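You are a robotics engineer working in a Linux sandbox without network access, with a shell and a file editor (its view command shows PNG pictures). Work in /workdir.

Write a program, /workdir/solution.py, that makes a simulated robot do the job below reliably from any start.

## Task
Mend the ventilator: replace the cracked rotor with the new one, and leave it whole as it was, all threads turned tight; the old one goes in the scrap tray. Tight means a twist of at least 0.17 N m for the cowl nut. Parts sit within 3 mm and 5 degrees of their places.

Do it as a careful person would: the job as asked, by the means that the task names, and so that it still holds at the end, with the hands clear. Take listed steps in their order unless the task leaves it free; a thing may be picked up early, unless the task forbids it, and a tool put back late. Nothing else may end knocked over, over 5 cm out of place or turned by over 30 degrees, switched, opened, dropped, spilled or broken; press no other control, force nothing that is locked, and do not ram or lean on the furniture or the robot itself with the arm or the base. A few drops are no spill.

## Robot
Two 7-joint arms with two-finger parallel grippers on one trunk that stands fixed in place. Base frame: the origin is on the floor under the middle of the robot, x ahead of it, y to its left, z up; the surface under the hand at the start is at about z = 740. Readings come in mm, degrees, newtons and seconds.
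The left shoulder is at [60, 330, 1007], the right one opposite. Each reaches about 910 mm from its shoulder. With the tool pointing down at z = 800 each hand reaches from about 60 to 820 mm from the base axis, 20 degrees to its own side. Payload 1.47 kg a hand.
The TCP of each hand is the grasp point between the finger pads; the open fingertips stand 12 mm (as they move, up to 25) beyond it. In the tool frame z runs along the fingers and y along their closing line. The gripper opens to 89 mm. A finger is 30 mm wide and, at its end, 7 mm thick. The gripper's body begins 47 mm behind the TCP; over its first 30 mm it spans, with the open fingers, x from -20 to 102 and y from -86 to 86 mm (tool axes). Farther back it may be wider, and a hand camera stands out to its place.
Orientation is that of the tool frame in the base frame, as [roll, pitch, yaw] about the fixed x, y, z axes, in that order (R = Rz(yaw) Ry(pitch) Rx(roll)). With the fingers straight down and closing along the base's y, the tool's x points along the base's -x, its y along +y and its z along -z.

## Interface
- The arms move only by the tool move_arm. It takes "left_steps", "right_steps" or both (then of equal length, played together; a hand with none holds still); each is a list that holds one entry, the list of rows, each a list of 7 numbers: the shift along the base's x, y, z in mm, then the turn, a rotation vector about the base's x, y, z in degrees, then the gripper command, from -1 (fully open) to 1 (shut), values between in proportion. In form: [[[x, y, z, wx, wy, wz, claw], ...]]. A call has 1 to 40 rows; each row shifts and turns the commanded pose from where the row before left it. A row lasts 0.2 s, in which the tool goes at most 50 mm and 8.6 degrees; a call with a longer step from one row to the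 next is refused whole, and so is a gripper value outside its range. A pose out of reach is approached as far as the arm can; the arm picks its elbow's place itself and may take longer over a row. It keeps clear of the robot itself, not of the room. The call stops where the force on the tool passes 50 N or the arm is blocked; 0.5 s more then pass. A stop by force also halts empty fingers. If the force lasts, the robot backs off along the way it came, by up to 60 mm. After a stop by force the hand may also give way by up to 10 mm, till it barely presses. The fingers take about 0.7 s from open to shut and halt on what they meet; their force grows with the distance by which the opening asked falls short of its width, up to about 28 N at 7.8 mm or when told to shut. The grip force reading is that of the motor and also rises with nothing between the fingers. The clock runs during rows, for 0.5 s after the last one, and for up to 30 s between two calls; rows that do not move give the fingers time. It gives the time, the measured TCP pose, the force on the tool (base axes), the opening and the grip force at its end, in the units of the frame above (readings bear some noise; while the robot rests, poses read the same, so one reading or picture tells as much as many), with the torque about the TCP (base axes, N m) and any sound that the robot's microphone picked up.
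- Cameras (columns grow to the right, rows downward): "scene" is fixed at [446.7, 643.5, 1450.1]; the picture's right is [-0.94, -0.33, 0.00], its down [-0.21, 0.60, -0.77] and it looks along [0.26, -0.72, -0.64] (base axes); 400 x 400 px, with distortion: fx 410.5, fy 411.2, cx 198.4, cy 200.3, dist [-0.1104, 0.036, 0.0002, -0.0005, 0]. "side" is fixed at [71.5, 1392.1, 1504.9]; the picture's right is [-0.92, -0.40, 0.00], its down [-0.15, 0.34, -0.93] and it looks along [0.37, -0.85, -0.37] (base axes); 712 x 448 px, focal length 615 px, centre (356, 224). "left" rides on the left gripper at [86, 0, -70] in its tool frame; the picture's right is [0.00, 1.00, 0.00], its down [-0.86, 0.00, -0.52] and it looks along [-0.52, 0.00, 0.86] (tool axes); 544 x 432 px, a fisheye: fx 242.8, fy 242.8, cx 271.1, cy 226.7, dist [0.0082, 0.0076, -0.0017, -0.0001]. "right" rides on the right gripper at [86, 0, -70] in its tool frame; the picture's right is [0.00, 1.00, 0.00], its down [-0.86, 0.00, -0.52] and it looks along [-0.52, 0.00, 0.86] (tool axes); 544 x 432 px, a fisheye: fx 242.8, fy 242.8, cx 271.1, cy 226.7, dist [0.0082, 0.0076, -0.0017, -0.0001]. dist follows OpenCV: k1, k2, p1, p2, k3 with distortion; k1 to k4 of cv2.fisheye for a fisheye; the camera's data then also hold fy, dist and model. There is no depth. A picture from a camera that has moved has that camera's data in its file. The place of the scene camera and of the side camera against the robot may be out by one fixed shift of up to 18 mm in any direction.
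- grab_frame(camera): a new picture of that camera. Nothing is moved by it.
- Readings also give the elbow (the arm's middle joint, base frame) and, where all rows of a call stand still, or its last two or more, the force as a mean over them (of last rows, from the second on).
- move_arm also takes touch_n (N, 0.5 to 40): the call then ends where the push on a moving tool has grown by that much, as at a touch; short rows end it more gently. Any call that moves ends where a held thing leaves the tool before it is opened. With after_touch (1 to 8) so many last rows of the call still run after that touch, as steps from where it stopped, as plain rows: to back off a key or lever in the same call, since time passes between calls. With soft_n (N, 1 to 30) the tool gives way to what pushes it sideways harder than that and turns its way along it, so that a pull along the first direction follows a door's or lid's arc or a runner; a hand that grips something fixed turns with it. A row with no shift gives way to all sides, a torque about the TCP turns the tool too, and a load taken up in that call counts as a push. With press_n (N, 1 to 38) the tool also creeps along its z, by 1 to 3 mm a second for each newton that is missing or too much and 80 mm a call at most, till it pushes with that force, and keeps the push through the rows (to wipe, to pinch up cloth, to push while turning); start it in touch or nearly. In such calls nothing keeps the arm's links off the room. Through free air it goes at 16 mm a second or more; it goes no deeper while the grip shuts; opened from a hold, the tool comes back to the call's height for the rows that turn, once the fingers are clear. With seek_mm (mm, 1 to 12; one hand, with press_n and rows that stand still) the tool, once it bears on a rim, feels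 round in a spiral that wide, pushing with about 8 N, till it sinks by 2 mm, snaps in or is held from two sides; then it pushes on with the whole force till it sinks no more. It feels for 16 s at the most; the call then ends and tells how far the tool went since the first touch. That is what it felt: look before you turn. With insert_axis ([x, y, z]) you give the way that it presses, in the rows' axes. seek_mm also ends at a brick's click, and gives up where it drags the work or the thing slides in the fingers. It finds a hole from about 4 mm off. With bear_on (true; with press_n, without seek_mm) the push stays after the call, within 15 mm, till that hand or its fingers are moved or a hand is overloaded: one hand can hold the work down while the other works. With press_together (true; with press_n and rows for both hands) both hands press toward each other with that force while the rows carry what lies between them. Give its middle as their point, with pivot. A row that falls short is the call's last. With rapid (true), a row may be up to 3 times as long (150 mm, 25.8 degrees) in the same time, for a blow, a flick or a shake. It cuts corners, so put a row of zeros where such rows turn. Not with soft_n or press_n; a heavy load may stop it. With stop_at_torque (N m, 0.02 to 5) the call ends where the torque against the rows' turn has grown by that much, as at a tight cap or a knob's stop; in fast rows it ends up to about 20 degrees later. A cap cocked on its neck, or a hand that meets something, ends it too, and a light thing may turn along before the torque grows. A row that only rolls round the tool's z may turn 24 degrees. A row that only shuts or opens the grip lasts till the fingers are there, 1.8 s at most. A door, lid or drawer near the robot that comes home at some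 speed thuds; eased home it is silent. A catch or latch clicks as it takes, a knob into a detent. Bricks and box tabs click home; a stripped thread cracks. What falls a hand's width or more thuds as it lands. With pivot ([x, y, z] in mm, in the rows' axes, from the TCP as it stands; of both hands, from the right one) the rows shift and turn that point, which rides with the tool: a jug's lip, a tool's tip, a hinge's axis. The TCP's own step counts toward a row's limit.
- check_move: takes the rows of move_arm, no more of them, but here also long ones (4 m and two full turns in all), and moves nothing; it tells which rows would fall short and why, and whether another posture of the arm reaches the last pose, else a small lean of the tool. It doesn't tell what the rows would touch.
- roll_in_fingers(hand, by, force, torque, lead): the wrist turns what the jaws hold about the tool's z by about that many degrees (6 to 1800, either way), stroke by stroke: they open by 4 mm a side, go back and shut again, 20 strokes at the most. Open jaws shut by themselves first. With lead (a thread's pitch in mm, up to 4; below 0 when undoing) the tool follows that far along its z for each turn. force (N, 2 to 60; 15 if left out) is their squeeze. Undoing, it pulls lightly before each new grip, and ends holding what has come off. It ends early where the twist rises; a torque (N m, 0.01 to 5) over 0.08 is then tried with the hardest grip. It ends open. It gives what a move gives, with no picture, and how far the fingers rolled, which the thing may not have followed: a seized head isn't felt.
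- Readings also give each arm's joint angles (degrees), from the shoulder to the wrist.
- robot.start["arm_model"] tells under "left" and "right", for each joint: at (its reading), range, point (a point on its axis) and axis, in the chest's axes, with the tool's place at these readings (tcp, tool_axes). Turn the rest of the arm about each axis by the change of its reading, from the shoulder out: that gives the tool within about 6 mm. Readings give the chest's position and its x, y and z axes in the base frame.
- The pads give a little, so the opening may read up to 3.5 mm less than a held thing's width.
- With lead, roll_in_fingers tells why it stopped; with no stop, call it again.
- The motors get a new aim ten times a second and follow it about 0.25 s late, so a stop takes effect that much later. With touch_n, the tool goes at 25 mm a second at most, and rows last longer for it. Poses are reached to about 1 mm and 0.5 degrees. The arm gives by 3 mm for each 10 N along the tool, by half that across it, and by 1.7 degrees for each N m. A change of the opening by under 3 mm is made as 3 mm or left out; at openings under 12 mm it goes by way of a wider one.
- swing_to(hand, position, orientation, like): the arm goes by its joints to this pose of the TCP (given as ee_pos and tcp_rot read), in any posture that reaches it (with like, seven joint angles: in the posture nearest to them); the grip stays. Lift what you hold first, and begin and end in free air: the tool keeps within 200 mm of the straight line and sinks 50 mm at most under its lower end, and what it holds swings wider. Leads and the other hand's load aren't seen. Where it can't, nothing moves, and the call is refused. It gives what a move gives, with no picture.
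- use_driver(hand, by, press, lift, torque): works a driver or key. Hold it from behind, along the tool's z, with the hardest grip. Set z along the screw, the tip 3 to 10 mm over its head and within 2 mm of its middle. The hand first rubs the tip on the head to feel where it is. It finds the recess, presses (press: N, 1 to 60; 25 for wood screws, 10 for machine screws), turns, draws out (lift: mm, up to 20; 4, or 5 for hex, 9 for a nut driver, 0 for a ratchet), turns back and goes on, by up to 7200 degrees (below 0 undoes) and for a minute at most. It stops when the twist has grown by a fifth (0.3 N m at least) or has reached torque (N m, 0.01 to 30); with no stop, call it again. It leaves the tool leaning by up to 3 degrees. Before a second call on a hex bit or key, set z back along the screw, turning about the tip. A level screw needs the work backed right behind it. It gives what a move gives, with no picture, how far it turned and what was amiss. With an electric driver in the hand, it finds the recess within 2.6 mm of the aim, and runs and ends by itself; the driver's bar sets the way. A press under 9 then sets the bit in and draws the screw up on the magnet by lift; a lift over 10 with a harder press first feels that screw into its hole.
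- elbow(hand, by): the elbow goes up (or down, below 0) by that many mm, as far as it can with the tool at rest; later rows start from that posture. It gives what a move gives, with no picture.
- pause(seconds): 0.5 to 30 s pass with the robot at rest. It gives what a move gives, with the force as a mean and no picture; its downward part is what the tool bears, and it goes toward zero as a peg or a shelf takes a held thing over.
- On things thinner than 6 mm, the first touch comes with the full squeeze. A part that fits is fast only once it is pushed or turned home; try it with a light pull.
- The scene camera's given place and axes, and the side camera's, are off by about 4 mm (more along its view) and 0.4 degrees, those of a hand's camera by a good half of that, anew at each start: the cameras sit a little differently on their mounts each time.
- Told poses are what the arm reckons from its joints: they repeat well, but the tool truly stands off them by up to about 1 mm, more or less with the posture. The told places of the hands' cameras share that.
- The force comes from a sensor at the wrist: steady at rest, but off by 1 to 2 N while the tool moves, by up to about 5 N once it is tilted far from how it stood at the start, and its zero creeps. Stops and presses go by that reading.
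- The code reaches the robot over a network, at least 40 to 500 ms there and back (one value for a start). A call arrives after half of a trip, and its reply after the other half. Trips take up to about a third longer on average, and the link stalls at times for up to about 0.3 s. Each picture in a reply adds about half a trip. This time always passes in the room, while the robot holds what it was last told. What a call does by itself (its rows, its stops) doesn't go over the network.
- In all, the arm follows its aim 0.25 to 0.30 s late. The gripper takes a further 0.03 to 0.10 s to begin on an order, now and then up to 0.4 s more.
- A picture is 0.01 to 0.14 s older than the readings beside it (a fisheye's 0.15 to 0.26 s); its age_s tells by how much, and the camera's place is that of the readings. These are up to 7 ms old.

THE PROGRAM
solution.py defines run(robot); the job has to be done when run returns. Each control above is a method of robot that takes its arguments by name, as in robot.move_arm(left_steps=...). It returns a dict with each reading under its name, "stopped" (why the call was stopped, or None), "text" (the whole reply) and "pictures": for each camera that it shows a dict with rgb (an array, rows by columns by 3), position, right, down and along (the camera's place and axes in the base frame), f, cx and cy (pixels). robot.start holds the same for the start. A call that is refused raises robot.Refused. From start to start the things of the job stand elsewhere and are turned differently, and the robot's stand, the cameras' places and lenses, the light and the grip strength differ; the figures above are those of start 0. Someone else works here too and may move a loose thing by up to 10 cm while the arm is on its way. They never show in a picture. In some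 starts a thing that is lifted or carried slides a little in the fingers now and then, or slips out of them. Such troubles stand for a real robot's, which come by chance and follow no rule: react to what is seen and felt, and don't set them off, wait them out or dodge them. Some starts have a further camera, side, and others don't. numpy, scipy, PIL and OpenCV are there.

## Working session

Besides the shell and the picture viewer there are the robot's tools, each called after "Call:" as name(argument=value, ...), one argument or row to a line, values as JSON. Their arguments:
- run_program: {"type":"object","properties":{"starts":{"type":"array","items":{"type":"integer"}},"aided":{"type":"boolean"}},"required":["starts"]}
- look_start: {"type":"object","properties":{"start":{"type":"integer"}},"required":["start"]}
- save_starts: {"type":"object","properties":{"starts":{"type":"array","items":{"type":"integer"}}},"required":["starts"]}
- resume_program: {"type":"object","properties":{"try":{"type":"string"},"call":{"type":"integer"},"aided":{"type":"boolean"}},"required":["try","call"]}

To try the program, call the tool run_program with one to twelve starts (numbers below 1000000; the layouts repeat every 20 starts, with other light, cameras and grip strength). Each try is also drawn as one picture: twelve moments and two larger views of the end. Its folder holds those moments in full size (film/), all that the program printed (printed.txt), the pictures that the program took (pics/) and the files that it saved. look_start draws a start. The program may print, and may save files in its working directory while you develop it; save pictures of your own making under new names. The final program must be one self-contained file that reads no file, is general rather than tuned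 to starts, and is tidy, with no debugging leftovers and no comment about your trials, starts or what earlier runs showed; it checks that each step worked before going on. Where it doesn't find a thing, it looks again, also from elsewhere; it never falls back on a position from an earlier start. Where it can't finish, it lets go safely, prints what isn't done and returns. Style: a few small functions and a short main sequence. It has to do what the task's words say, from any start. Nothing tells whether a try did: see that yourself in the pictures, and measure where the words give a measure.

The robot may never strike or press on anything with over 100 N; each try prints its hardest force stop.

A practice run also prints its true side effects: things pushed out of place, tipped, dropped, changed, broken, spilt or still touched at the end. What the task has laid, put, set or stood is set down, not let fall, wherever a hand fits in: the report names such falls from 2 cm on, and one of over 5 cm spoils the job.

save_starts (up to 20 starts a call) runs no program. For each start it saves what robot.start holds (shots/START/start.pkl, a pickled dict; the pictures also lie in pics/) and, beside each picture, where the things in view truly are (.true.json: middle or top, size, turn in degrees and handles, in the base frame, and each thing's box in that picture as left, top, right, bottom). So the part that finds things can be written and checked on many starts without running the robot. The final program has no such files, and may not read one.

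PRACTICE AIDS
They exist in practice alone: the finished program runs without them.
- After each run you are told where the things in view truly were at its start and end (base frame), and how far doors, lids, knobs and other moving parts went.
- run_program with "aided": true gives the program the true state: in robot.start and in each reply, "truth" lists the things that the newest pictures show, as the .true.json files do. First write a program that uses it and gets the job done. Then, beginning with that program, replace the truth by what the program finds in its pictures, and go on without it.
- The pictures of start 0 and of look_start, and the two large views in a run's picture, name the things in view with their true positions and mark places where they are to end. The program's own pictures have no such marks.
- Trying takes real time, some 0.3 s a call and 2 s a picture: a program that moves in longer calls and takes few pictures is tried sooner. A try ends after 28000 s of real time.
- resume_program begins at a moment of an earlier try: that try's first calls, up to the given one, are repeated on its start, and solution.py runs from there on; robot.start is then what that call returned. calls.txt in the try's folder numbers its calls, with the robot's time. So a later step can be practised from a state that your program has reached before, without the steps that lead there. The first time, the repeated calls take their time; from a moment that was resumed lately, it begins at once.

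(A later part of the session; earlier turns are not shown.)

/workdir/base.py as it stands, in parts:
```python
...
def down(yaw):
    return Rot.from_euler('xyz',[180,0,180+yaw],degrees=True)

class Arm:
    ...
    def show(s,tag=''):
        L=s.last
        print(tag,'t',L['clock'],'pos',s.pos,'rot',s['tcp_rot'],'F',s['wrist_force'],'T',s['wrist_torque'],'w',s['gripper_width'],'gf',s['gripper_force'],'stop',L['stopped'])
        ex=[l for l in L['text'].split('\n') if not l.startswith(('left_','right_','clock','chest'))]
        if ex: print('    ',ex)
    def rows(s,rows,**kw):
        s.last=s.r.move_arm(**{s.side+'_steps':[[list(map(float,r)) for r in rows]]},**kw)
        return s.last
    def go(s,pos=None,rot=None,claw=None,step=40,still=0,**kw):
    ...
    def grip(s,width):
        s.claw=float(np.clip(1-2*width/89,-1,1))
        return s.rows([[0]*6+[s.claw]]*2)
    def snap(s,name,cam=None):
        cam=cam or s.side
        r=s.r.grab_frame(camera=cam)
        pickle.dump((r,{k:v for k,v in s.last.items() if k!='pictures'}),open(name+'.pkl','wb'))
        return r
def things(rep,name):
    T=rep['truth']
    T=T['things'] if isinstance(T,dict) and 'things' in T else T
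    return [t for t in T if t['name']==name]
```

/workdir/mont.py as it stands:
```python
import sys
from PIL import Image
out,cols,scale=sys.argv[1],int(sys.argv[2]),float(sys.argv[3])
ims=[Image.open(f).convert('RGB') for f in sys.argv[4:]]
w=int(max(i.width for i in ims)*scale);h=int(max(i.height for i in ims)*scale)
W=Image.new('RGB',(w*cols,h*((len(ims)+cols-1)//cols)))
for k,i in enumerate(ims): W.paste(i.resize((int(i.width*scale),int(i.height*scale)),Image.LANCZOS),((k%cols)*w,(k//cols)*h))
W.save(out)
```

View /workdir/my/m.png

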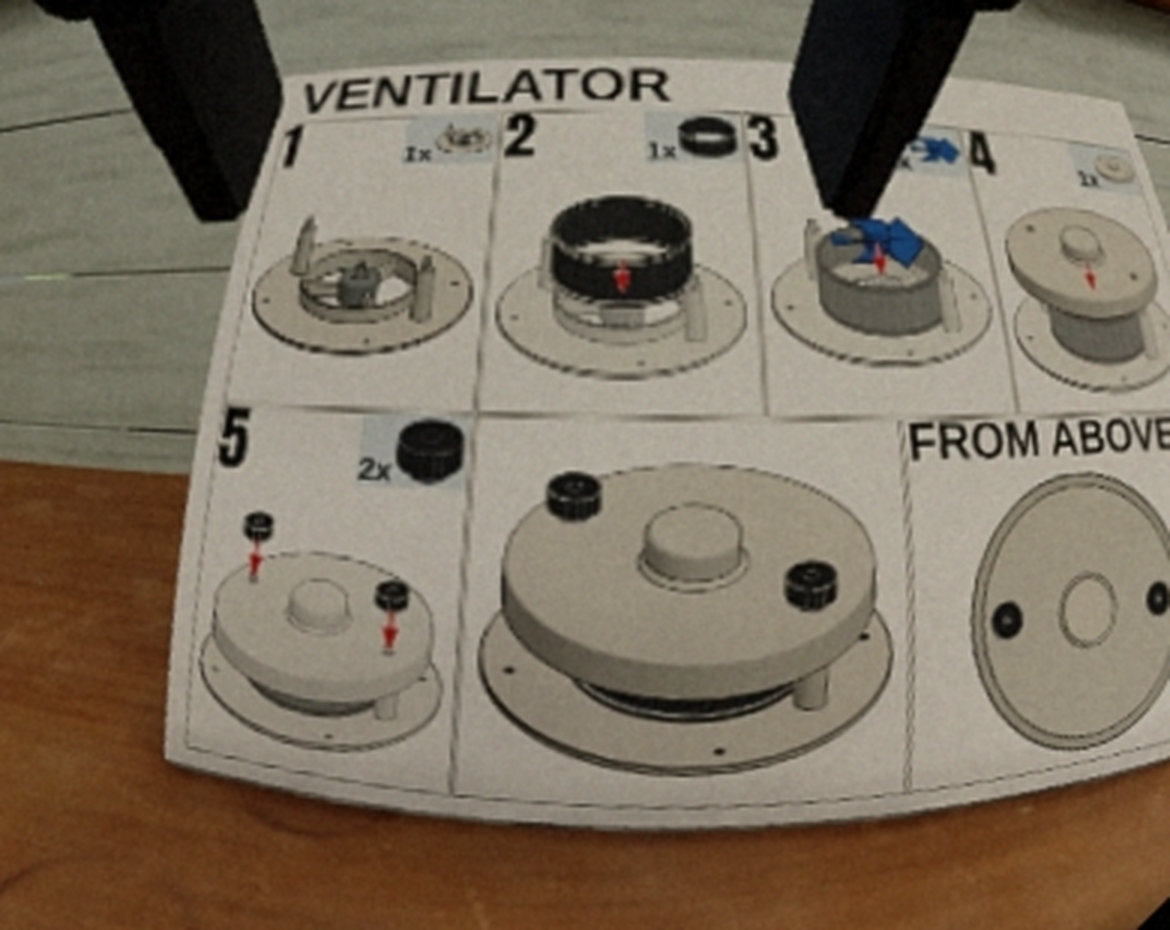

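Call:
run_program(
  starts=[0],
  aided=true,
)

```text
start 0: the program ran to its end; ended at 72 s after 41 calls; force stops 0; side effects: none; picture: runs/003_start0/film.png
truly, at the start (base frame, mm): vent base middle [623.0, 43.0, 771.0], turned -109.0 degrees; fly screen middle [623.0, 43.0, 768.0], turned -109.0 degrees; vent cowl middle [623.0, 43.0, 795.0], turned -109.0 degrees; rotor middle [576.0, -215.0, 751.0], turned 24.0 degrees; cowl nut middle [644.0, 104.0, 803.0], turned -109.0 degrees; cowl nut middle [602.0, -18.0, 803.0], turned -109.0 degrees; scrap top [745.0, -210.0, 744.0], turned -90.0 degrees; scrap tray middle [745.0, -210.0, 757.0], turned -90.0 degrees; vent leaflet middle [894.0, 150.0, 873.0], turned -96.0 degrees
truly, at the end (base frame, mm): vent base middle [623.0, 43.0, 771.0], turned -108.0 degrees; fly screen middle [623.0, 43.0, 768.0], turned -108.0 degrees; vent cowl middle [623.0, 43.0, 795.0], turned -108.0 degrees; rotor middle [576.0, -215.0, 751.0], turned 24.0 degrees; cowl nut middle [643.0, 104.0, 804.0], turned -109.0 degrees; cowl nut middle [603.0, -17.0, 803.0], turned -108.0 degrees; scrap top [745.0, -210.0, 744.0], turned -90.0 degrees; vent leaflet middle [894.0, 150.0, 873.0], turned -96.0 degrees; scrap tray middle [745.0, -210.0, 757.0], turned -90.0 degrees
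0.1 0.2 0. ] T [-0.03  0.03 -0.01] w 35.6 gf 0.1 stop None
     ["left joints allow a turn about the tool's z of: [90.0, -290.0]"]
 t 39.1 pos [642.9 103.8 826.3] rot [-179.9    0.  -109.8] F [0.2 0.2 0.1] T [-0.03  0.04 -0.01] w 35.6 gf 0.2 stop None
     ["left joints allow a turn about the tool's z of: [110.0, -290.0]"]
touch t 42.5 pos [643.2 103.6 820.8] rot [-179.9    0.1 -109.9] F [0.3 0.3 0.5] T [-0.02  0.03  0.  ] w 35.6 gf 0.0 stop stopped in row 9 (left hand): the force on the tool changed by as much as was asked; the commanded pose now lies on the row's line, as far along as the tool got
     ["left joints allow a turn about the tool's z of: [110.0, -290.0]", "stopped in row 9 (left hand): the force on the tool changed by as much as was asked; the commanded pose now lies on the row's line, as far along as the tool got"]
 t 43.8 pos [643.4 103.5 823.8] rot [-179.9    0.1 -109.9] F [ 0.1  0.3 -0.1] T [-0.06  0.01 -0.02] w 35.6 gf 0.0 stop None
     ["left joints allow a turn about the tool's z of: [110.0, -290.0]"]
grip t 45.2 pos [643.3 103.4 823.7] rot [-179.9    0.1 -109.9] F [0.  0.4 0. ] T [-0.09  0.01 -0.09] w 23.9 gf 28.0 stop None
     ["left joints allow a turn about the tool's z of: [110.0, -290.0]"]
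roll t 71.2 pos [643.  103.  824.2] rot [180.    0.4  70. ] F [0.1 0.1 0. ] T [-0.02  0.02 -0.01] w 36.8 gf 0.1 stop None
     ['fingers rolled: -360.0', 'strokes: 3']
[{'name': 'cowl nut', 'centre': [643.0, 104.0, 804.0], 'size': [24.0, 24.0, 15.0], 'yaw': -109.0, 'tilt': 0, 'foot_top_z': [797.0, 812.0]}, {'name': 'cowl nut', 'centre': [603.0, -17.0, 803.0], 'size': [24.0, 24.0, 15.0], 'yaw': -108.0, 'tilt': 0, 'foot_top_z': [796.0, 811.0]}]
clock: 71.2
left_ee_pos: [643.0, 103.0, 824.2]
left_tcp_rot: [180.0, 0.4, 70.0]
left_wrist_force: [0.1, 0.1, 0.0]
left_mean force: [0.13, 0.02, 0.03]
left_wrist_torque: [-0.02, 0.02, -0.01]
left_gripper_width: 36.8
left_gripper_force: 0.1
left_joint angles: [50.2, 46.2, -39.9, 84.7, 32.5, 60.9, 72.8]
left_elbow: [239.0, 167.9, 1180.9]
right_ee_pos: [401.0, -349.5, 1000.1]
right_tcp_rot: [180.0, 0.0, -180.0]
right_wrist_force: [0.2, 0.8, 0.0]
right_mean force: [0.34, 0.81, 0.15]
right_wrist_torque: [-0.12, 0.02, -0.02]
right_gripper_width: 88.8
right_gripper_force: 0.0
right_joint angles: [72.3, -55.6, -53.5, 133.1, -41.6, 88.4, -143.7]
right_elbow: [31.9, -555.9, 1198.0]
chest position: [0.1, 0.1, 1007.0]
chest axes: [[1.0, 0.0, 0.0], [0.0, 1.0, 0.0], [0.0, 0.0, 1.0]]
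fingers rolled: -360.0
strokes: 3
```

```bash
cd /workdir && head -34 runs/003_start0/printed.txt; ls runs/003_start0/pics; python3 mont.py my/m.png 3 1 $(ls runs/003_start0/pics/*.png | tail -5)
```

```text
 t 4.4 pos [644.3 103.9 860.4] rot [180.    0.  179.9] F [-0.1  0.   0.3] T [-0.02 -0.02  0.  ] w 88.8 gf 0.1 stop None
     ["left joints allow a turn about the tool's z of: [20.0, -360.0]"]
[0, 0, 0] [643.5 103.8 859.9] [180.    0.  179.9]
[0, 0, 0] [643.5 103.8 860. ] [180.    0.  179.9]
[0.3, 0, 0] [644.6 104.  860. ] [180.    0.1 179.9]
[0.3, 0, 0] [644.5 104.1 859.7] [180.    0.  179.9]
[0.3, 0, 0] [644.5 104.1 859.8] [180.    0.  179.9]
[0.3, 0, 0] [644.5 104.1 859.8] [180.    0.  179.9]
[0.3, 0, 0] [645.8 103.4 859.8] [180.    0.  179.9]
[-0.3, 0, 0] [645.7 103.5 859.8] [180.    0.  179.9]
[-0.3, 0, 0] [644.5 103.3 860. ] [180.    0.  179.9]
[-0.3, 0, 0] [644.3 104.4 859.6] [180.    0.  179.9]
[-0.3, 0, 0] [644.3 104.3 859.8] [180.    0.  179.9]
[-0.3, 0, 0] [644.3 104.3 859.8] [180.    0.  179.9]
[0, 0.3, 0] [644.3 104.3 859.8] [180.    0.  179.9]
[0, 0.3, 0] [644.3 104.3 859.8] [180.    0.  179.9]
[0, 0.3, 0] [644.1 105.4 859.8] [180.    0.  179.9]
[0, 0.3, 0] [644.1 105.2 859.9] [180.    0.  179.9]
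[0, -0.3, 0] [644.  105.2 859.9] [180.    0.  179.9]
[0, -0.3, 0] [644.  105.2 859.9] [180.    0.  179.9]
[0, -0.3, 0] [644.4 104.  859.9] [180.    0.  179.9]
[0, -0.3, 0] [644.4 104.2 859.8] [180.    0.  179.9]
[0, 0, 10] [643.8 104.  869.7] [ 180.     0.1 -180. ]
[0, 0, -10] [644.2 103.6 860.3] [180.    0.  179.9]
[0, 10, 0] [643.6 113.4 860.2] [-179.9    0.1  179.9]
[0, -10, 0] [644.1 104.2 860.3] [180.    0.  179.9]
[0, -10, 0] [643.9  94.1 859.8] [180.    0.  179.9]
[0, 10, 0] [643.3 103.4 860. ] [-179.9    0.   179.9]
pause t 33.3 pos [643.7 103.8 860.1] rot [180.    0.  179.9] F [ 0.1  0.  -0.1] T [ 0.    0.03 -0.01] w 88.8 gf 0.0 stop None
 t 36.0 pos [643.8 103.2 860.3] rot [-180.     0.1 -109.7] F [ 0.1  0.  -0.3] T [-0.02  0.02  0.  ] w 88.8 gf 0.1 stop None
     ["left joints allow a turn about the tool's z of: [90.0, -290.0]"]
 t 37.6 pos [644.2 104.2 859.7] rot [-179.9    0.1 -109.9] F [0.1 0.2 0. ] T [-0.03  0.03 -0.01] w 35.6 gf 0.1 stop None
     ["left joints allow a turn about the tool's z of: [90.0, -290.0]"]
 t 39.1 pos [642.9 103.8 826.3] rot [-179.9    0.  -109.8] F [0.2 0.2 0.1] T [-0.03  0.04 -0.01] w 35.6 gf 0.2 stop None
000_left.json
000_left.png
000_right.json
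000_right.png
000_scene.json
000_scene.png
000_side.json
000_side.png
039_left.json
039_left.png
040_side.json
040_side.png
043_left.json
043_left.png
046_left.json
046_left.png
049_left.json
049_left.png
```

View /workdir/my/m.png

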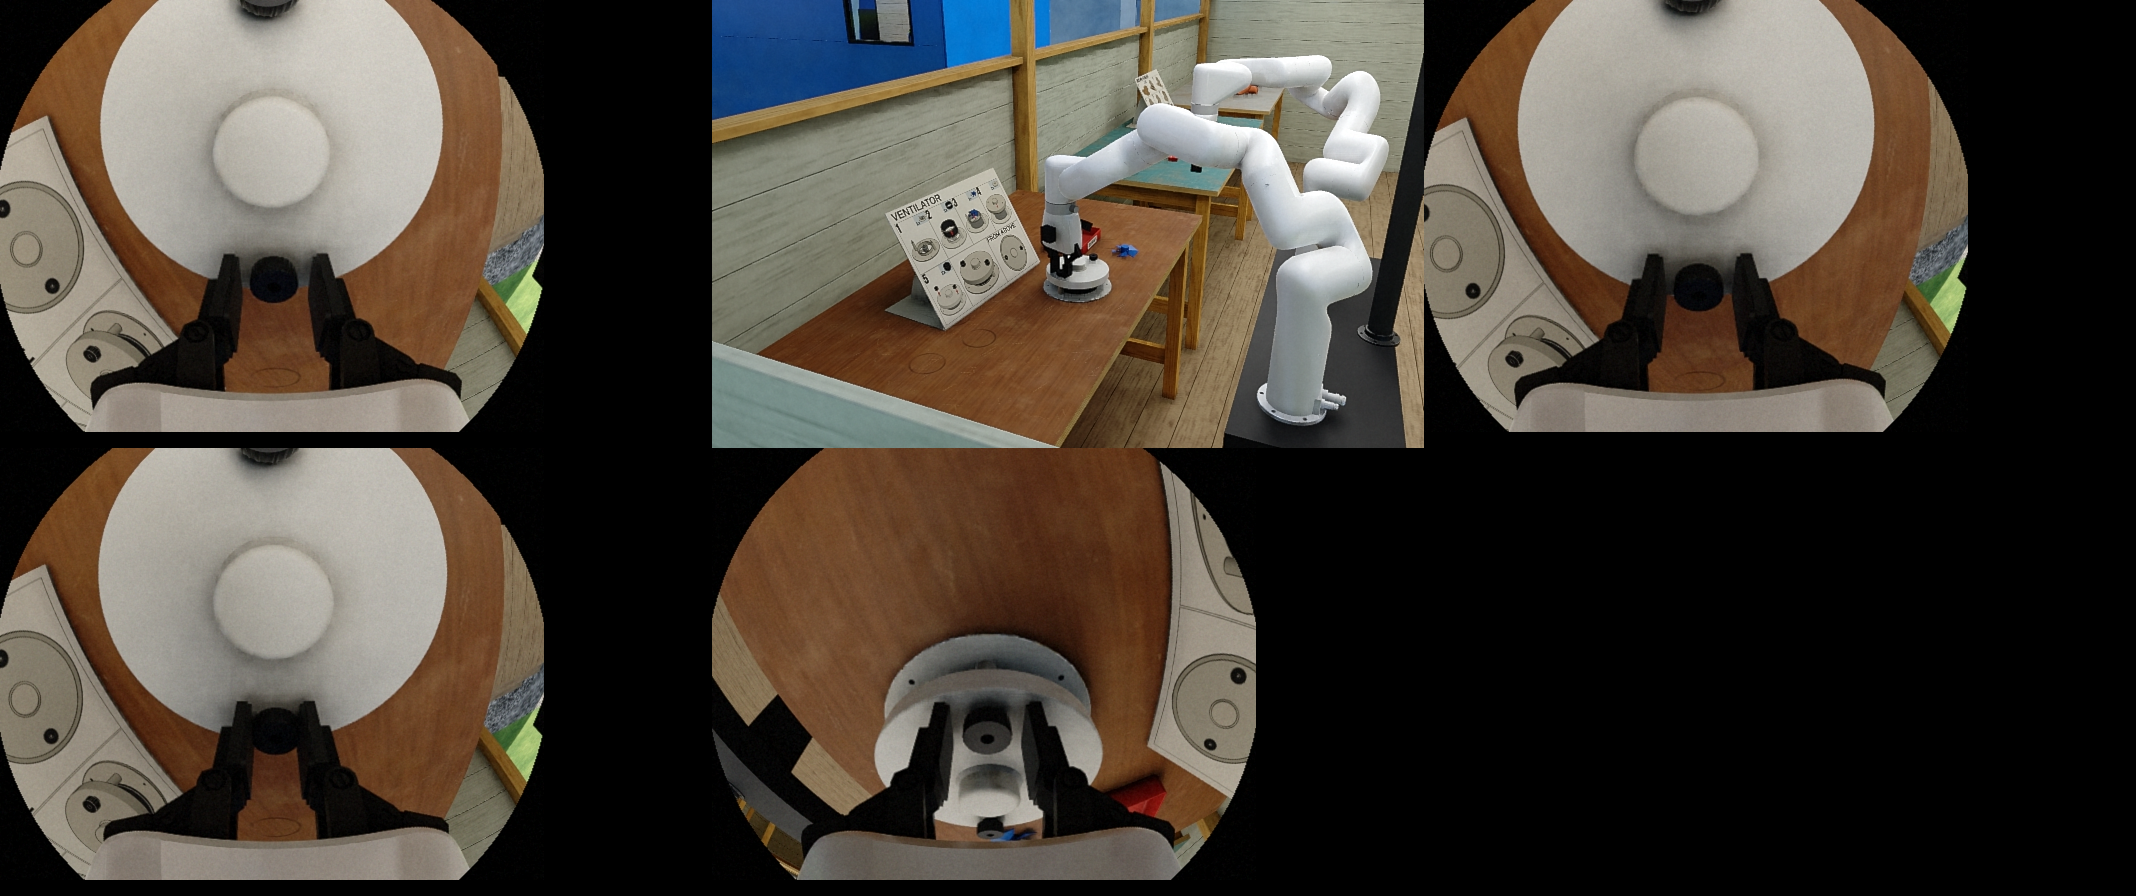

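```bash
cd /workdir && sed -i "s/if not l.startswith(('left_','right_','clock','chest'))/if not l.startswith(('left','right','clock','chest'))/" base.py
cat base.py > solution.py; cat >> solution.py <<'EOF'
def tr(rep,*names):
    for t in rep['truth']:
        if t['name'] in names or not names: print('      ',t)
def run(robot):
    L=Arm(robot,'left'); R=Arm(robot,'right')
    for k in range(8):
        L.last=robot.roll_in_fingers(hand='left',by=-360,lead=-1.0,force=30); L.show('roll'); tr(L.snap('d'),'cowl nut','vent base')
        if L['gripper_width']<28: break
    L.claw=1
    L.go(L.pos+[0,0,15],step=2,touch_n=4); L.show('lift'); tr(L.snap('e'),'cowl nut','vent base')
    L.go(L.pos+[0,0,40]); L.go([520,330,860],down(0)); L.go([520,330,780]); L.go([520,330,755],step=1,touch_n=3); L.show('down'); L.grip(40); L.go(L.pos+[0,0,100])
    r=L.snap('f'); tr(r)
    L.go([603,-17,870],down(0)); r=L.snap('g'); tr(r)
    n=[np.array(t['centre']) for t in things(r,'cowl nut') if t['centre'][2]>790][0]
    L.go([n[0],n[1],823.5],step=10)
    for k in range(3):
        L.last=robot.roll_in_fingers(hand='left',by=-1800,lead=-1.0,force=15); L.show('roll'); tr(L.snap('d'),'cowl nut','vent base')
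        if L['gripper_width']<28: break
    L.claw=1
    L.go(L.pos+[0,0,15],step=2,touch_n=4); L.show('lift'); tr(L.snap('e'),'cowl nut','vent base')
    L.go(L.pos+[0,0,40]); L.go([580,330,860],down(0)); L.go([580,330,780]); L.go([580,330,755],step=1,touch_n=3); L.show('down'); L.grip(40); L.go(L.pos+[0,0,100])
    L.go([623,43,870],down(0),claw=-1); r=L.snap('h'); tr(r)
EOF
```

```text
(no output)
```

Call:
resume_program(
  try="003_start0",
  call=40,
  aided=true,
)

```text
start 0: the program ran to its end; ended at 309 s after 36 calls; force stops 0; side effects: none; picture: runs/004_start0/film.png
truly, at the start (base frame, mm): vent base middle [623.0, 43.0, 771.0], turned -109.0 degrees; fly screen middle [623.0, 43.0, 768.0], turned -109.0 degrees; vent cowl middle [623.0, 43.0, 795.0], turned -109.0 degrees; rotor middle [576.0, -215.0, 751.0], turned 24.0 degrees; cowl nut middle [644.0, 104.0, 803.0], turned -109.0 degrees; cowl nut middle [602.0, -18.0, 803.0], turned -109.0 degrees; scrap top [745.0, -210.0, 744.0], turned -90.0 degrees; scrap tray middle [745.0, -210.0, 757.0], turned -90.0 degrees; vent leaflet middle [894.0, 150.0, 873.0], turned -96.0 degrees
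truly, at the end (base frame, mm): vent base middle [637.0, 39.0, 771.0], turned -95.0 degrees; fly screen middle [637.0, 38.0, 768.0], turned -95.0 degrees; vent cowl middle [637.0, 39.0, 795.0], turned -95.0 degrees; rotor middle [576.0, -215.0, 751.0], turned 24.0 degrees; cowl nut middle [520.0, 329.0, 747.0], turned -171.0 degrees; cowl nut middle [631.0, -25.0, 803.0], turned -95.0 degrees; scrap top [745.0, -210.0, 744.0], turned -90.0 degrees; vent leaflet middle [894.0, 150.0, 873.0], turned -96.0 degrees; scrap tray middle [745.0, -210.0, 757.0], turned -90.0 degrees
4.0, 24.0, 15.0], 'yaw': -171.0, 'tilt': 0, 'foot_top_z': [740.0, 755.0]}
       {'name': 'cowl nut', 'centre': [631.0, -25.0, 803.0], 'size': [24.0, 24.0, 15.0], 'yaw': -95.0, 'tilt': 0, 'foot_top_z': [796.0, 811.0]}
lift t 290.2 pos [596.8  15.3 884.5] rot [-179.8   -0.2  179.3] F [-0.1  0.3  0. ] T [-0.04  0.   -0.01] w 0.0 gf 22.2 stop None
       {'name': 'vent base', 'centre': [637.0, 39.0, 771.0], 'size': [180.0, 180.0, 63.0], 'yaw': -95.0, 'tilt': 0, 'foot_top_z': [740.0, 803.0]}
       {'name': 'cowl nut', 'centre': [520.0, 329.0, 747.0], 'size': [24.0, 24.0, 15.0], 'yaw': -171.0, 'tilt': 0, 'foot_top_z': [740.0, 755.0]}
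       {'name': 'cowl nut', 'centre': [631.0, -25.0, 803.0], 'size': [24.0, 24.0, 15.0], 'yaw': -95.0, 'tilt': 0, 'foot_top_z': [796.0, 811.0]}
down t 301.6 pos [580.1 330.  764.3] rot [-179.8   -0.1  180. ] F [0.  0.1 0.5] T [-0.01  0.03 -0.01] w 0.0 gf 23.2 stop stopped in row 19 (left hand): the force on the tool changed by as much as was asked; the commanded pose now lies on the row's line, as far along as the tool got
     ["stopped in row 19 (left hand): the force on the tool changed by as much as was asked; the commanded pose now lies on the row's line, as far along as the tool got"]
       {'name': 'vent base', 'centre': [637.0, 39.0, 771.0], 'size': [180.0, 180.0, 63.0], 'yaw': -95.0, 'tilt': 0, 'foot_top_z': [740.0, 803.0]}
       {'name': 'fly screen', 'centre': [637.0, 38.0, 768.0], 'size': [107.0, 107.0, 45.0], 'yaw': -95.0, 'tilt': 0, 'foot_top_z': [746.0, 791.0]}
       {'name': 'vent cowl', 'centre': [637.0, 39.0, 795.0], 'size': [164.0, 164.0, 38.0], 'yaw': -95.0, 'tilt': 0, 'foot_top_z': [776.0, 814.0]}
       {'name': 'rotor', 'centre': [576.0, -215.0, 751.0], 'size': [78.0, 82.0, 23.0], 'yaw': 24.0, 'tilt': 0, 'foot_top_z': [740.0, 763.0]}
       {'name': 'cowl nut', 'centre': [520.0, 329.0, 747.0], 'size': [24.0, 24.0, 15.0], 'yaw': -171.0, 'tilt': 0, 'foot_top_z': [740.0, 755.0]}
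       {'name': 'cowl nut', 'centre': [631.0, -25.0, 803.0], 'size': [24.0, 24.0, 15.0], 'yaw': -95.0, 'tilt': 0, 'foot_top_z': [796.0, 811.0]}
       {'name': 'scrap', 'top': [745.0, -210.0, 744.0], 'size': [154.0, 124.0], 'yaw': -90.0}
       {'name': 'vent leaflet', 'centre': [894.0, 150.0, 873.0], 'size': [420.0, 193.0, 265.0], 'yaw': -96.0, 'tilt': 0, 'foot_top_z': [740.0, 1005.0]}
       {'name': 'scrap tray', 'centre': [745.0, -210.0, 757.0], 'size': [160.0, 130.0, 35.0], 'yaw': -90.0, 'tilt': 0, 'foot_top_z': [740.0, 775.0]}
```

```bash
cd /workdir && sed -e "s/'size': \[[^]]*\], //" -e "s/{'name': //" -e "s/'foot_top_z': //" runs/004_start0/printed.txt | grep -v "520.0, 329\|scrap\|leaflet\|rotor\|screen\|vent cowl" | cut -c1-260 | head -80
```

```text
roll t 104.8 pos [643.2 104.  825.2] rot [179.7   0.7  70. ] F [0.1 0.3 0. ] T [-0.04  0.02  0.  ] w 35.6 gf 0.1 stop None
     ['fingers rolled: -360.0', 'strokes: 4']
       'vent base', 'centre': [624.0, 43.0, 771.0], 'yaw': -107.0, 'tilt': 0, [740.0, 803.0]}
       'cowl nut', 'centre': [643.0, 105.0, 805.0], 'yaw': -109.0, 'tilt': 0, [798.0, 813.0]}
       'cowl nut', 'centre': [606.0, -18.0, 803.0], 'yaw': -107.0, 'tilt': 0, [796.0, 811.0]}
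roll t 140.0 pos [643.1 103.8 826. ] rot [179.2   1.1  69.9] F [ 0.2  0.2 -0.1] T [-0.04  0.05 -0.01] w 35.6 gf 0.1 stop None
     ['fingers rolled: -360.0', 'strokes: 4']
       'vent base', 'centre': [625.0, 43.0, 771.0], 'yaw': -107.0, 'tilt': 0, [740.0, 803.0]}
       'cowl nut', 'centre': [643.0, 104.0, 806.0], 'yaw': -108.0, 'tilt': 0, [799.0, 814.0]}
       'cowl nut', 'centre': [606.0, -18.0, 803.0], 'yaw': -107.0, 'tilt': 0, [796.0, 811.0]}
roll t 174.1 pos [643.4 103.2 826.5] rot [178.4   0.9  70.2] F [ 0.1  0.1 -0.2] T [-0.02  0.02  0.  ] w 35.6 gf 0.0 stop None
     ['fingers rolled: -360.0', 'strokes: 4']
       'vent base', 'centre': [625.0, 42.0, 771.0], 'yaw': -107.0, 'tilt': 0, [740.0, 803.0]}
       'cowl nut', 'centre': [644.0, 104.0, 807.0], 'yaw': -107.0, 'tilt': 0, [800.0, 815.0]}
       'cowl nut', 'centre': [607.0, -19.0, 803.0], 'yaw': -107.0, 'tilt': 0, [796.0, 811.0]}
roll t 209.1 pos [641.9 103.5 827.8] rot [177.7   1.1  70.2] F [ 0.1 -0.2  0.1] T [ 0.02  0.03 -0.01] w 35.6 gf 0.1 stop None
     ['fingers rolled: -360.0', 'strokes: 4']
       'vent base', 'centre': [630.0, 40.0, 771.0], 'yaw': -102.0, 'tilt': 0, [740.0, 803.0]}
       'cowl nut', 'centre': [642.0, 103.0, 808.0], 'yaw': -105.0, 'tilt': 0, [801.0, 816.0]}
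       'cowl nut', 'centre': [617.0, -22.0, 803.0], 'yaw': -102.0, 'tilt': 0, [796.0, 811.0]}
roll t 245.9 pos [642.  102.8 829.2] rot [177.5   1.   70.2] F [ 0.2 -0.1  0.1] T [ 0.01  0.04 -0.01] w 35.6 gf 0.1 stop None
     ['fingers rolled: -360.0', 'strokes: 4']
       'vent base', 'centre': [637.0, 39.0, 771.0], 'yaw': -95.0, 'tilt': 0, [740.0, 803.0]}
       'cowl nut', 'centre': [642.0, 102.0, 809.0], 'yaw': -100.0, 'tilt': 0, [802.0, 817.0]}
       'cowl nut', 'centre': [631.0, -25.0, 803.0], 'yaw': -95.0, 'tilt': 0, [796.0, 811.0]}
roll t 265.1 pos [641.8 102.9 836. ] rot [-179.     2.4  160.3] F [ 0.2  0.1 -0.1] T [ 0.    0.05 -0.01] w 23.7 gf 27.8 stop it has come off its thread and is still held
     ['fingers rolled: -270.0', 'strokes: 3', 'stopped: it has come off its thread and is still held']
       'vent base', 'centre': [637.0, 39.0, 771.0], 'yaw': -95.0, 'tilt': 0, [740.0, 803.0]}
       'cowl nut', 'centre': [643.0, 102.0, 816.0], 'yaw': 170.0, 'tilt': 5, [807.0, 825.0]}
       'cowl nut', 'centre': [631.0, -25.0, 803.0], 'yaw': -95.0, 'tilt': 0, [796.0, 811.0]}
lift t 267.8 pos [641.5 103.3 851.1] rot [-179.     2.4  160.3] F [ 0.   0.  -0.3] T [ 0.01  0.02 -0.02] w 23.7 gf 27.7 stop None
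       'vent base', 'centre': [637.0, 39.0, 771.0], 'yaw': -95.0, 'tilt': 0, [740.0, 803.0]}
       'cowl nut', 'centre': [643.0, 103.0, 831.0], 'yaw': 170.0, 'tilt': 5, [822.0, 840.0]}
       'cowl nut', 'centre': [631.0, -25.0, 803.0], 'yaw': -95.0, 'tilt': 0, [796.0, 811.0]}
down t 276.4 pos [520.2 330.5 767.8] rot [ 180.     0.  -179.6] F [ 0.3 -0.1  0.2] T [ 0.01  0.06 -0.01] w 23.7 gf 27.9 stop stopped in row 14 (left hand): the force on the tool changed by as much as was asked; the commanded pose now lies on the row's line, as
     ["stopped in row 14 (left hand): the force on the tool changed by as much as was asked; the commanded pose now lies on the row's line, as far along as the tool got"]
       'vent base', 'centre': [637.0, 39.0, 771.0], 'yaw': -95.0, 'tilt': 0, [740.0, 803.0]}
       'cowl nut', 'centre': [631.0, -25.0, 803.0], 'yaw': -95.0, 'tilt': 0, [796.0, 811.0]}
       'vent base', 'centre': [637.0, 39.0, 771.0], 'yaw': -95.0, 'tilt': 0, [740.0, 803.0]}
       'cowl nut', 'centre': [631.0, -25.0, 803.0], 'yaw': -95.0, 'tilt': 0, [796.0, 811.0]}
roll t 286.5 pos [596.4  14.3 868.4] rot [-179.9   -0.2  179.8] F [ 0.  -0.1  0.1] T [ 0.02  0.02 -0.01] w 0.0 gf 22.8 stop the jaws are shut, and hold nothing
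     ['fingers rolled: 0.0', 'strokes: 0', 'stopped: the jaws are shut, and hold nothing']
       'vent base', 'centre': [637.0, 39.0, 771.0], 'yaw': -95.0, 'tilt': 0, [740.0, 803.0]}
       'cowl nut', 'centre': [631.0, -25.0, 803.0], 'yaw': -95.0, 'tilt': 0, [796.0, 811.0]}
lift t 290.2 pos [596.8  15.3 884.5] rot [-179.8   -0.2  179.3] F [-0.1  0.3  0. ] T [-0.04  0.   -0.01] w 0.0 gf 22.2 stop None
       'vent base', 'centre': [637.0, 39.0, 771.0], 'yaw': -95.0, 'tilt': 0, [740.0, 803.0]}
       'cowl nut', 'centre': [631.0, -25.0, 803.0], 'yaw': -95.0, 'tilt': 0, [796.0, 811.0]}
down t 301.6 pos [580.1 330.  764.3] rot [-179.8   -0.1  180. ] F [0.  0.1 0.5] T [-0.01  0.03 -0.01] w 0.0 gf 23.2 stop stopped in row 19 (left hand): the force on the tool changed by as much as was asked; the commanded pose now lies on the row's line, as far
     ["stopped in row 19 (left hand): the force on the tool changed by as much as was asked; the commanded pose now lies on the row's line, as far along as the tool got"]
       'vent base', 'centre': [637.0, 39.0, 771.0], 'yaw': -95.0, 'tilt': 0, [740.0, 803.0]}
       'cowl nut', 'centre': [631.0, -25.0, 803.0], 'yaw': -95.0, 'tilt': 0, [796.0, 811.0]}
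```

```bash
cd /workdir && cat >> base.py <<'EOF'
def tr(rep,*names):
    print('       ','; '.join(f"{t['name']} {t.get('centre')} y{t['yaw']:.0f} t{t.get('tilt')} z{t.get('foot_top_z')}" for t in rep['truth'] if t['name'] in names or not names))
def turn(A,deg,rate=20,dz=0,**kw):
    n=int(np.ceil(abs(deg)/rate))
    return A.rows([[0,0,dz/n,0,0,deg/n,A.claw]]*n,**kw)
EOF
cat base.py > solution.py; cat >> solution.py <<'EOF'
def run(robot):
    L=Arm(robot,'left'); R=Arm(robot,'right')
    R.go([400,-350,1000])
    for i in range(2):
        L.go([623,43,870],down(0)); r=L.snap('g'); tr(r)
        n=[np.array(t['centre']) for t in things(r,'cowl nut') if t['centre'][2]>790][0]
        L.go([n[0],n[1],850],claw=1-2*38/89)
        turn(L,-0.1)
        print(L['joint angles'])
        L.go([n[0],n[1],823.5],step=10); L.show('at')
        for k in range(10):
            L.grip(0); L.show('grip')
            if k==0:
                for j in range(12):
                    turn(L,2); L.show('  slow'); tr(L.last,'cowl nut','vent base')
                turn(L,276)
            else: turn(L,300)
            L.show('turned'); print(L['joint angles']); tr(L.last,'cowl nut','vent base')
            if k>=6:
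                L.rows([[0,0,.5,0,0,0,1]]*4+[[0,0,0,0,0,0,1]]*2); L.show('pull'); tr(L.last,'cowl nut','vent base')
                if L['wrist_force'][2]>-0.7: break
                L.rows([[0,0,-.5,0,0,0,1]]*4)
            L.grip(38); L.rows([[0,0,300/360,0,0,0,L.claw]]); turn(L,-300)
        L.go(L.pos+[0,0,15],step=2); L.show('lift'); tr(L.snap('e'),'cowl nut','vent base')
        turn(L,-300)
        x=480+60*i
        L.go([x,200,845],down(0)); L.go([x,200,780]); L.go([x,200,755],step=1,touch_n=3); L.show('down'); L.grip(40); L.go(L.pos+[0,0,100])
    L.go([623,43,870],down(0),claw=-1); r=L.snap('h'); tr(r)
    c=things(r,'vent cowl')[0]['centre']
    L.go([c[0],c[1],823]); L.grip(0); L.show('cowl'); L.go(L.pos+[0,0,15],step=2,still=3); L.show('lift');L.go(L.pos+[0,0,30],step=5,still=3); L.show('lift'); L.snap('i')
    L.go([620,330,868],step=20); L.go([620,330,800],step=20); L.go([620,330,770],step=1,touch_n=3); L.show('down'); L.grip(80); L.go(L.pos+[0,0,100]); tr(L.snap('j'))
    L.go([c[0],c[1],870]); tr(L.snap('k')); print(L.last['truth'])
    L.go([c[0]+70,c[1],850]); r=L.snap('l'); print(r['truth'])
EOF
```

```text
(no output)
```

Call:
run_program(
  starts=[0],
  aided=true,
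)

```text
start 0: the program ran to its end; ended at 286 s after 148 calls; force stops 0; side effects: none; picture: runs/005_start0/film.png
truly, at the start (base frame, mm): vent base middle [623.0, 43.0, 771.0], turned -109.0 degrees; fly screen middle [623.0, 43.0, 768.0], turned -109.0 degrees; vent cowl middle [623.0, 43.0, 795.0], turned -109.0 degrees; rotor middle [576.0, -215.0, 751.0], turned 24.0 degrees; cowl nut middle [644.0, 104.0, 803.0], turned -109.0 degrees; cowl nut middle [602.0, -18.0, 803.0], turned -109.0 degrees; scrap top [745.0, -210.0, 744.0], turned -90.0 degrees; scrap tray middle [745.0, -210.0, 757.0], turned -90.0 degrees; vent leaflet middle [894.0, 150.0, 873.0], turned -96.0 degrees
truly, at the end (base frame, mm): vent base middle [624.0, 42.0, 771.0], turned -101.0 degrees; fly screen middle [624.0, 43.0, 768.0], turned -100.0 degrees; vent cowl middle [621.0, 329.0, 759.0], turned -101.0 degrees; rotor middle [576.0, -215.0, 751.0], turned 24.0 degrees; cowl nut middle [481.0, 201.0, 747.0], turned -167.0 degrees; cowl nut middle [540.0, 201.0, 747.0], turned -164.0 degrees; cracked rotor middle [624.0, 43.0, 777.0], turned -101.0 degrees; scrap top [745.0, -210.0, 744.0], turned -90.0 degrees; vent leaflet middle [894.0, 150.0, 873.0], turned -96.0 degrees; scrap tray middle [745.0, -210.0, 757.0], turned -90.0 degrees
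, 45.0], 'yaw': -100.0, 'tilt': 0, 'foot_top_z': [746.0, 791.0]}, {'name': 'vent cowl', 'centre': [621.0, 329.0, 759.0], 'size': [164.0, 164.0, 38.0], 'yaw': -101.0, 'tilt': 0, 'foot_top_z': [740.0, 778.0]}, {'name': 'rotor', 'centre': [576.0, -215.0, 751.0], 'size': [78.0, 82.0, 23.0], 'yaw': 24.0, 'tilt': 0, 'foot_top_z': [740.0, 763.0]}, {'name': 'cowl nut', 'centre': [481.0, 201.0, 747.0], 'size': [24.0, 24.0, 15.0], 'yaw': -167.0, 'tilt': 0, 'foot_top_z': [740.0, 755.0]}, {'name': 'cowl nut', 'centre': [540.0, 201.0, 747.0], 'size': [24.0, 24.0, 15.0], 'yaw': -164.0, 'tilt': 0, 'foot_top_z': [740.0, 755.0]}, {'name': 'cracked rotor', 'centre': [624.0, 43.0, 777.0], 'size': [78.0, 82.0, 23.0], 'yaw': -101.0, 'tilt': 0, 'foot_top_z': [765.0, 788.0]}, {'name': 'scrap', 'top': [745.0, -210.0, 744.0], 'size': [154.0, 124.0], 'yaw': -90.0}, {'name': 'vent leaflet', 'centre': [894.0, 150.0, 873.0], 'size': [420.0, 193.0, 265.0], 'yaw': -96.0, 'tilt': 0, 'foot_top_z': [740.0, 1005.0]}, {'name': 'scrap tray', 'centre': [745.0, -210.0, 757.0], 'size': [160.0, 130.0, 35.0], 'yaw': -90.0, 'tilt': 0, 'foot_top_z': [740.0, 775.0]}]
[{'name': 'vent base', 'centre': [624.0, 42.0, 771.0], 'size': [180.0, 180.0, 63.0], 'yaw': -101.0, 'tilt': 0, 'foot_top_z': [740.0, 803.0]}, {'name': 'fly screen', 'centre': [624.0, 43.0, 768.0], 'size': [107.0, 107.0, 45.0], 'yaw': -100.0, 'tilt': 0, 'foot_top_z': [746.0, 791.0]}, {'name': 'vent cowl', 'centre': [621.0, 329.0, 759.0], 'size': [164.0, 164.0, 38.0], 'yaw': -101.0, 'tilt': 0, 'foot_top_z': [740.0, 778.0]}, {'name': 'rotor', 'centre': [576.0, -215.0, 751.0], 'size': [78.0, 82.0, 23.0], 'yaw': 24.0, 'tilt': 0, 'foot_top_z': [740.0, 763.0]}, {'name': 'cowl nut', 'centre': [481.0, 201.0, 747.0], 'size': [24.0, 24.0, 15.0], 'yaw': -167.0, 'tilt':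 0, 'foot_top_z': [740.0, 755.0]}, {'name': 'cowl nut', 'centre': [540.0, 201.0, 747.0], 'size': [24.0, 24.0, 15.0], 'yaw': -164.0, 'tilt': 0, 'foot_top_z': [740.0, 755.0]}, {'name': 'cracked rotor', 'centre': [624.0, 43.0, 777.0], 'size': [78.0, 82.0, 23.0], 'yaw': -101.0, 'tilt': 0, 'foot_top_z': [765.0, 788.0]}, {'name': 'scrap', 'top': [745.0, -210.0, 744.0], 'size': [154.0, 124.0], 'yaw': -90.0}, {'name': 'vent leaflet', 'centre': [894.0, 150.0, 873.0], 'size': [420.0, 193.0, 265.0], 'yaw': -96.0, 'tilt': 0, 'foot_top_z': [740.0, 1005.0]}, {'name': 'scrap tray', 'centre': [745.0, -210.0, 757.0], 'size': [160.0, 130.0, 35.0], 'yaw': -90.0, 'tilt': 0, 'foot_top_z': [740.0, 775.0]}]
```

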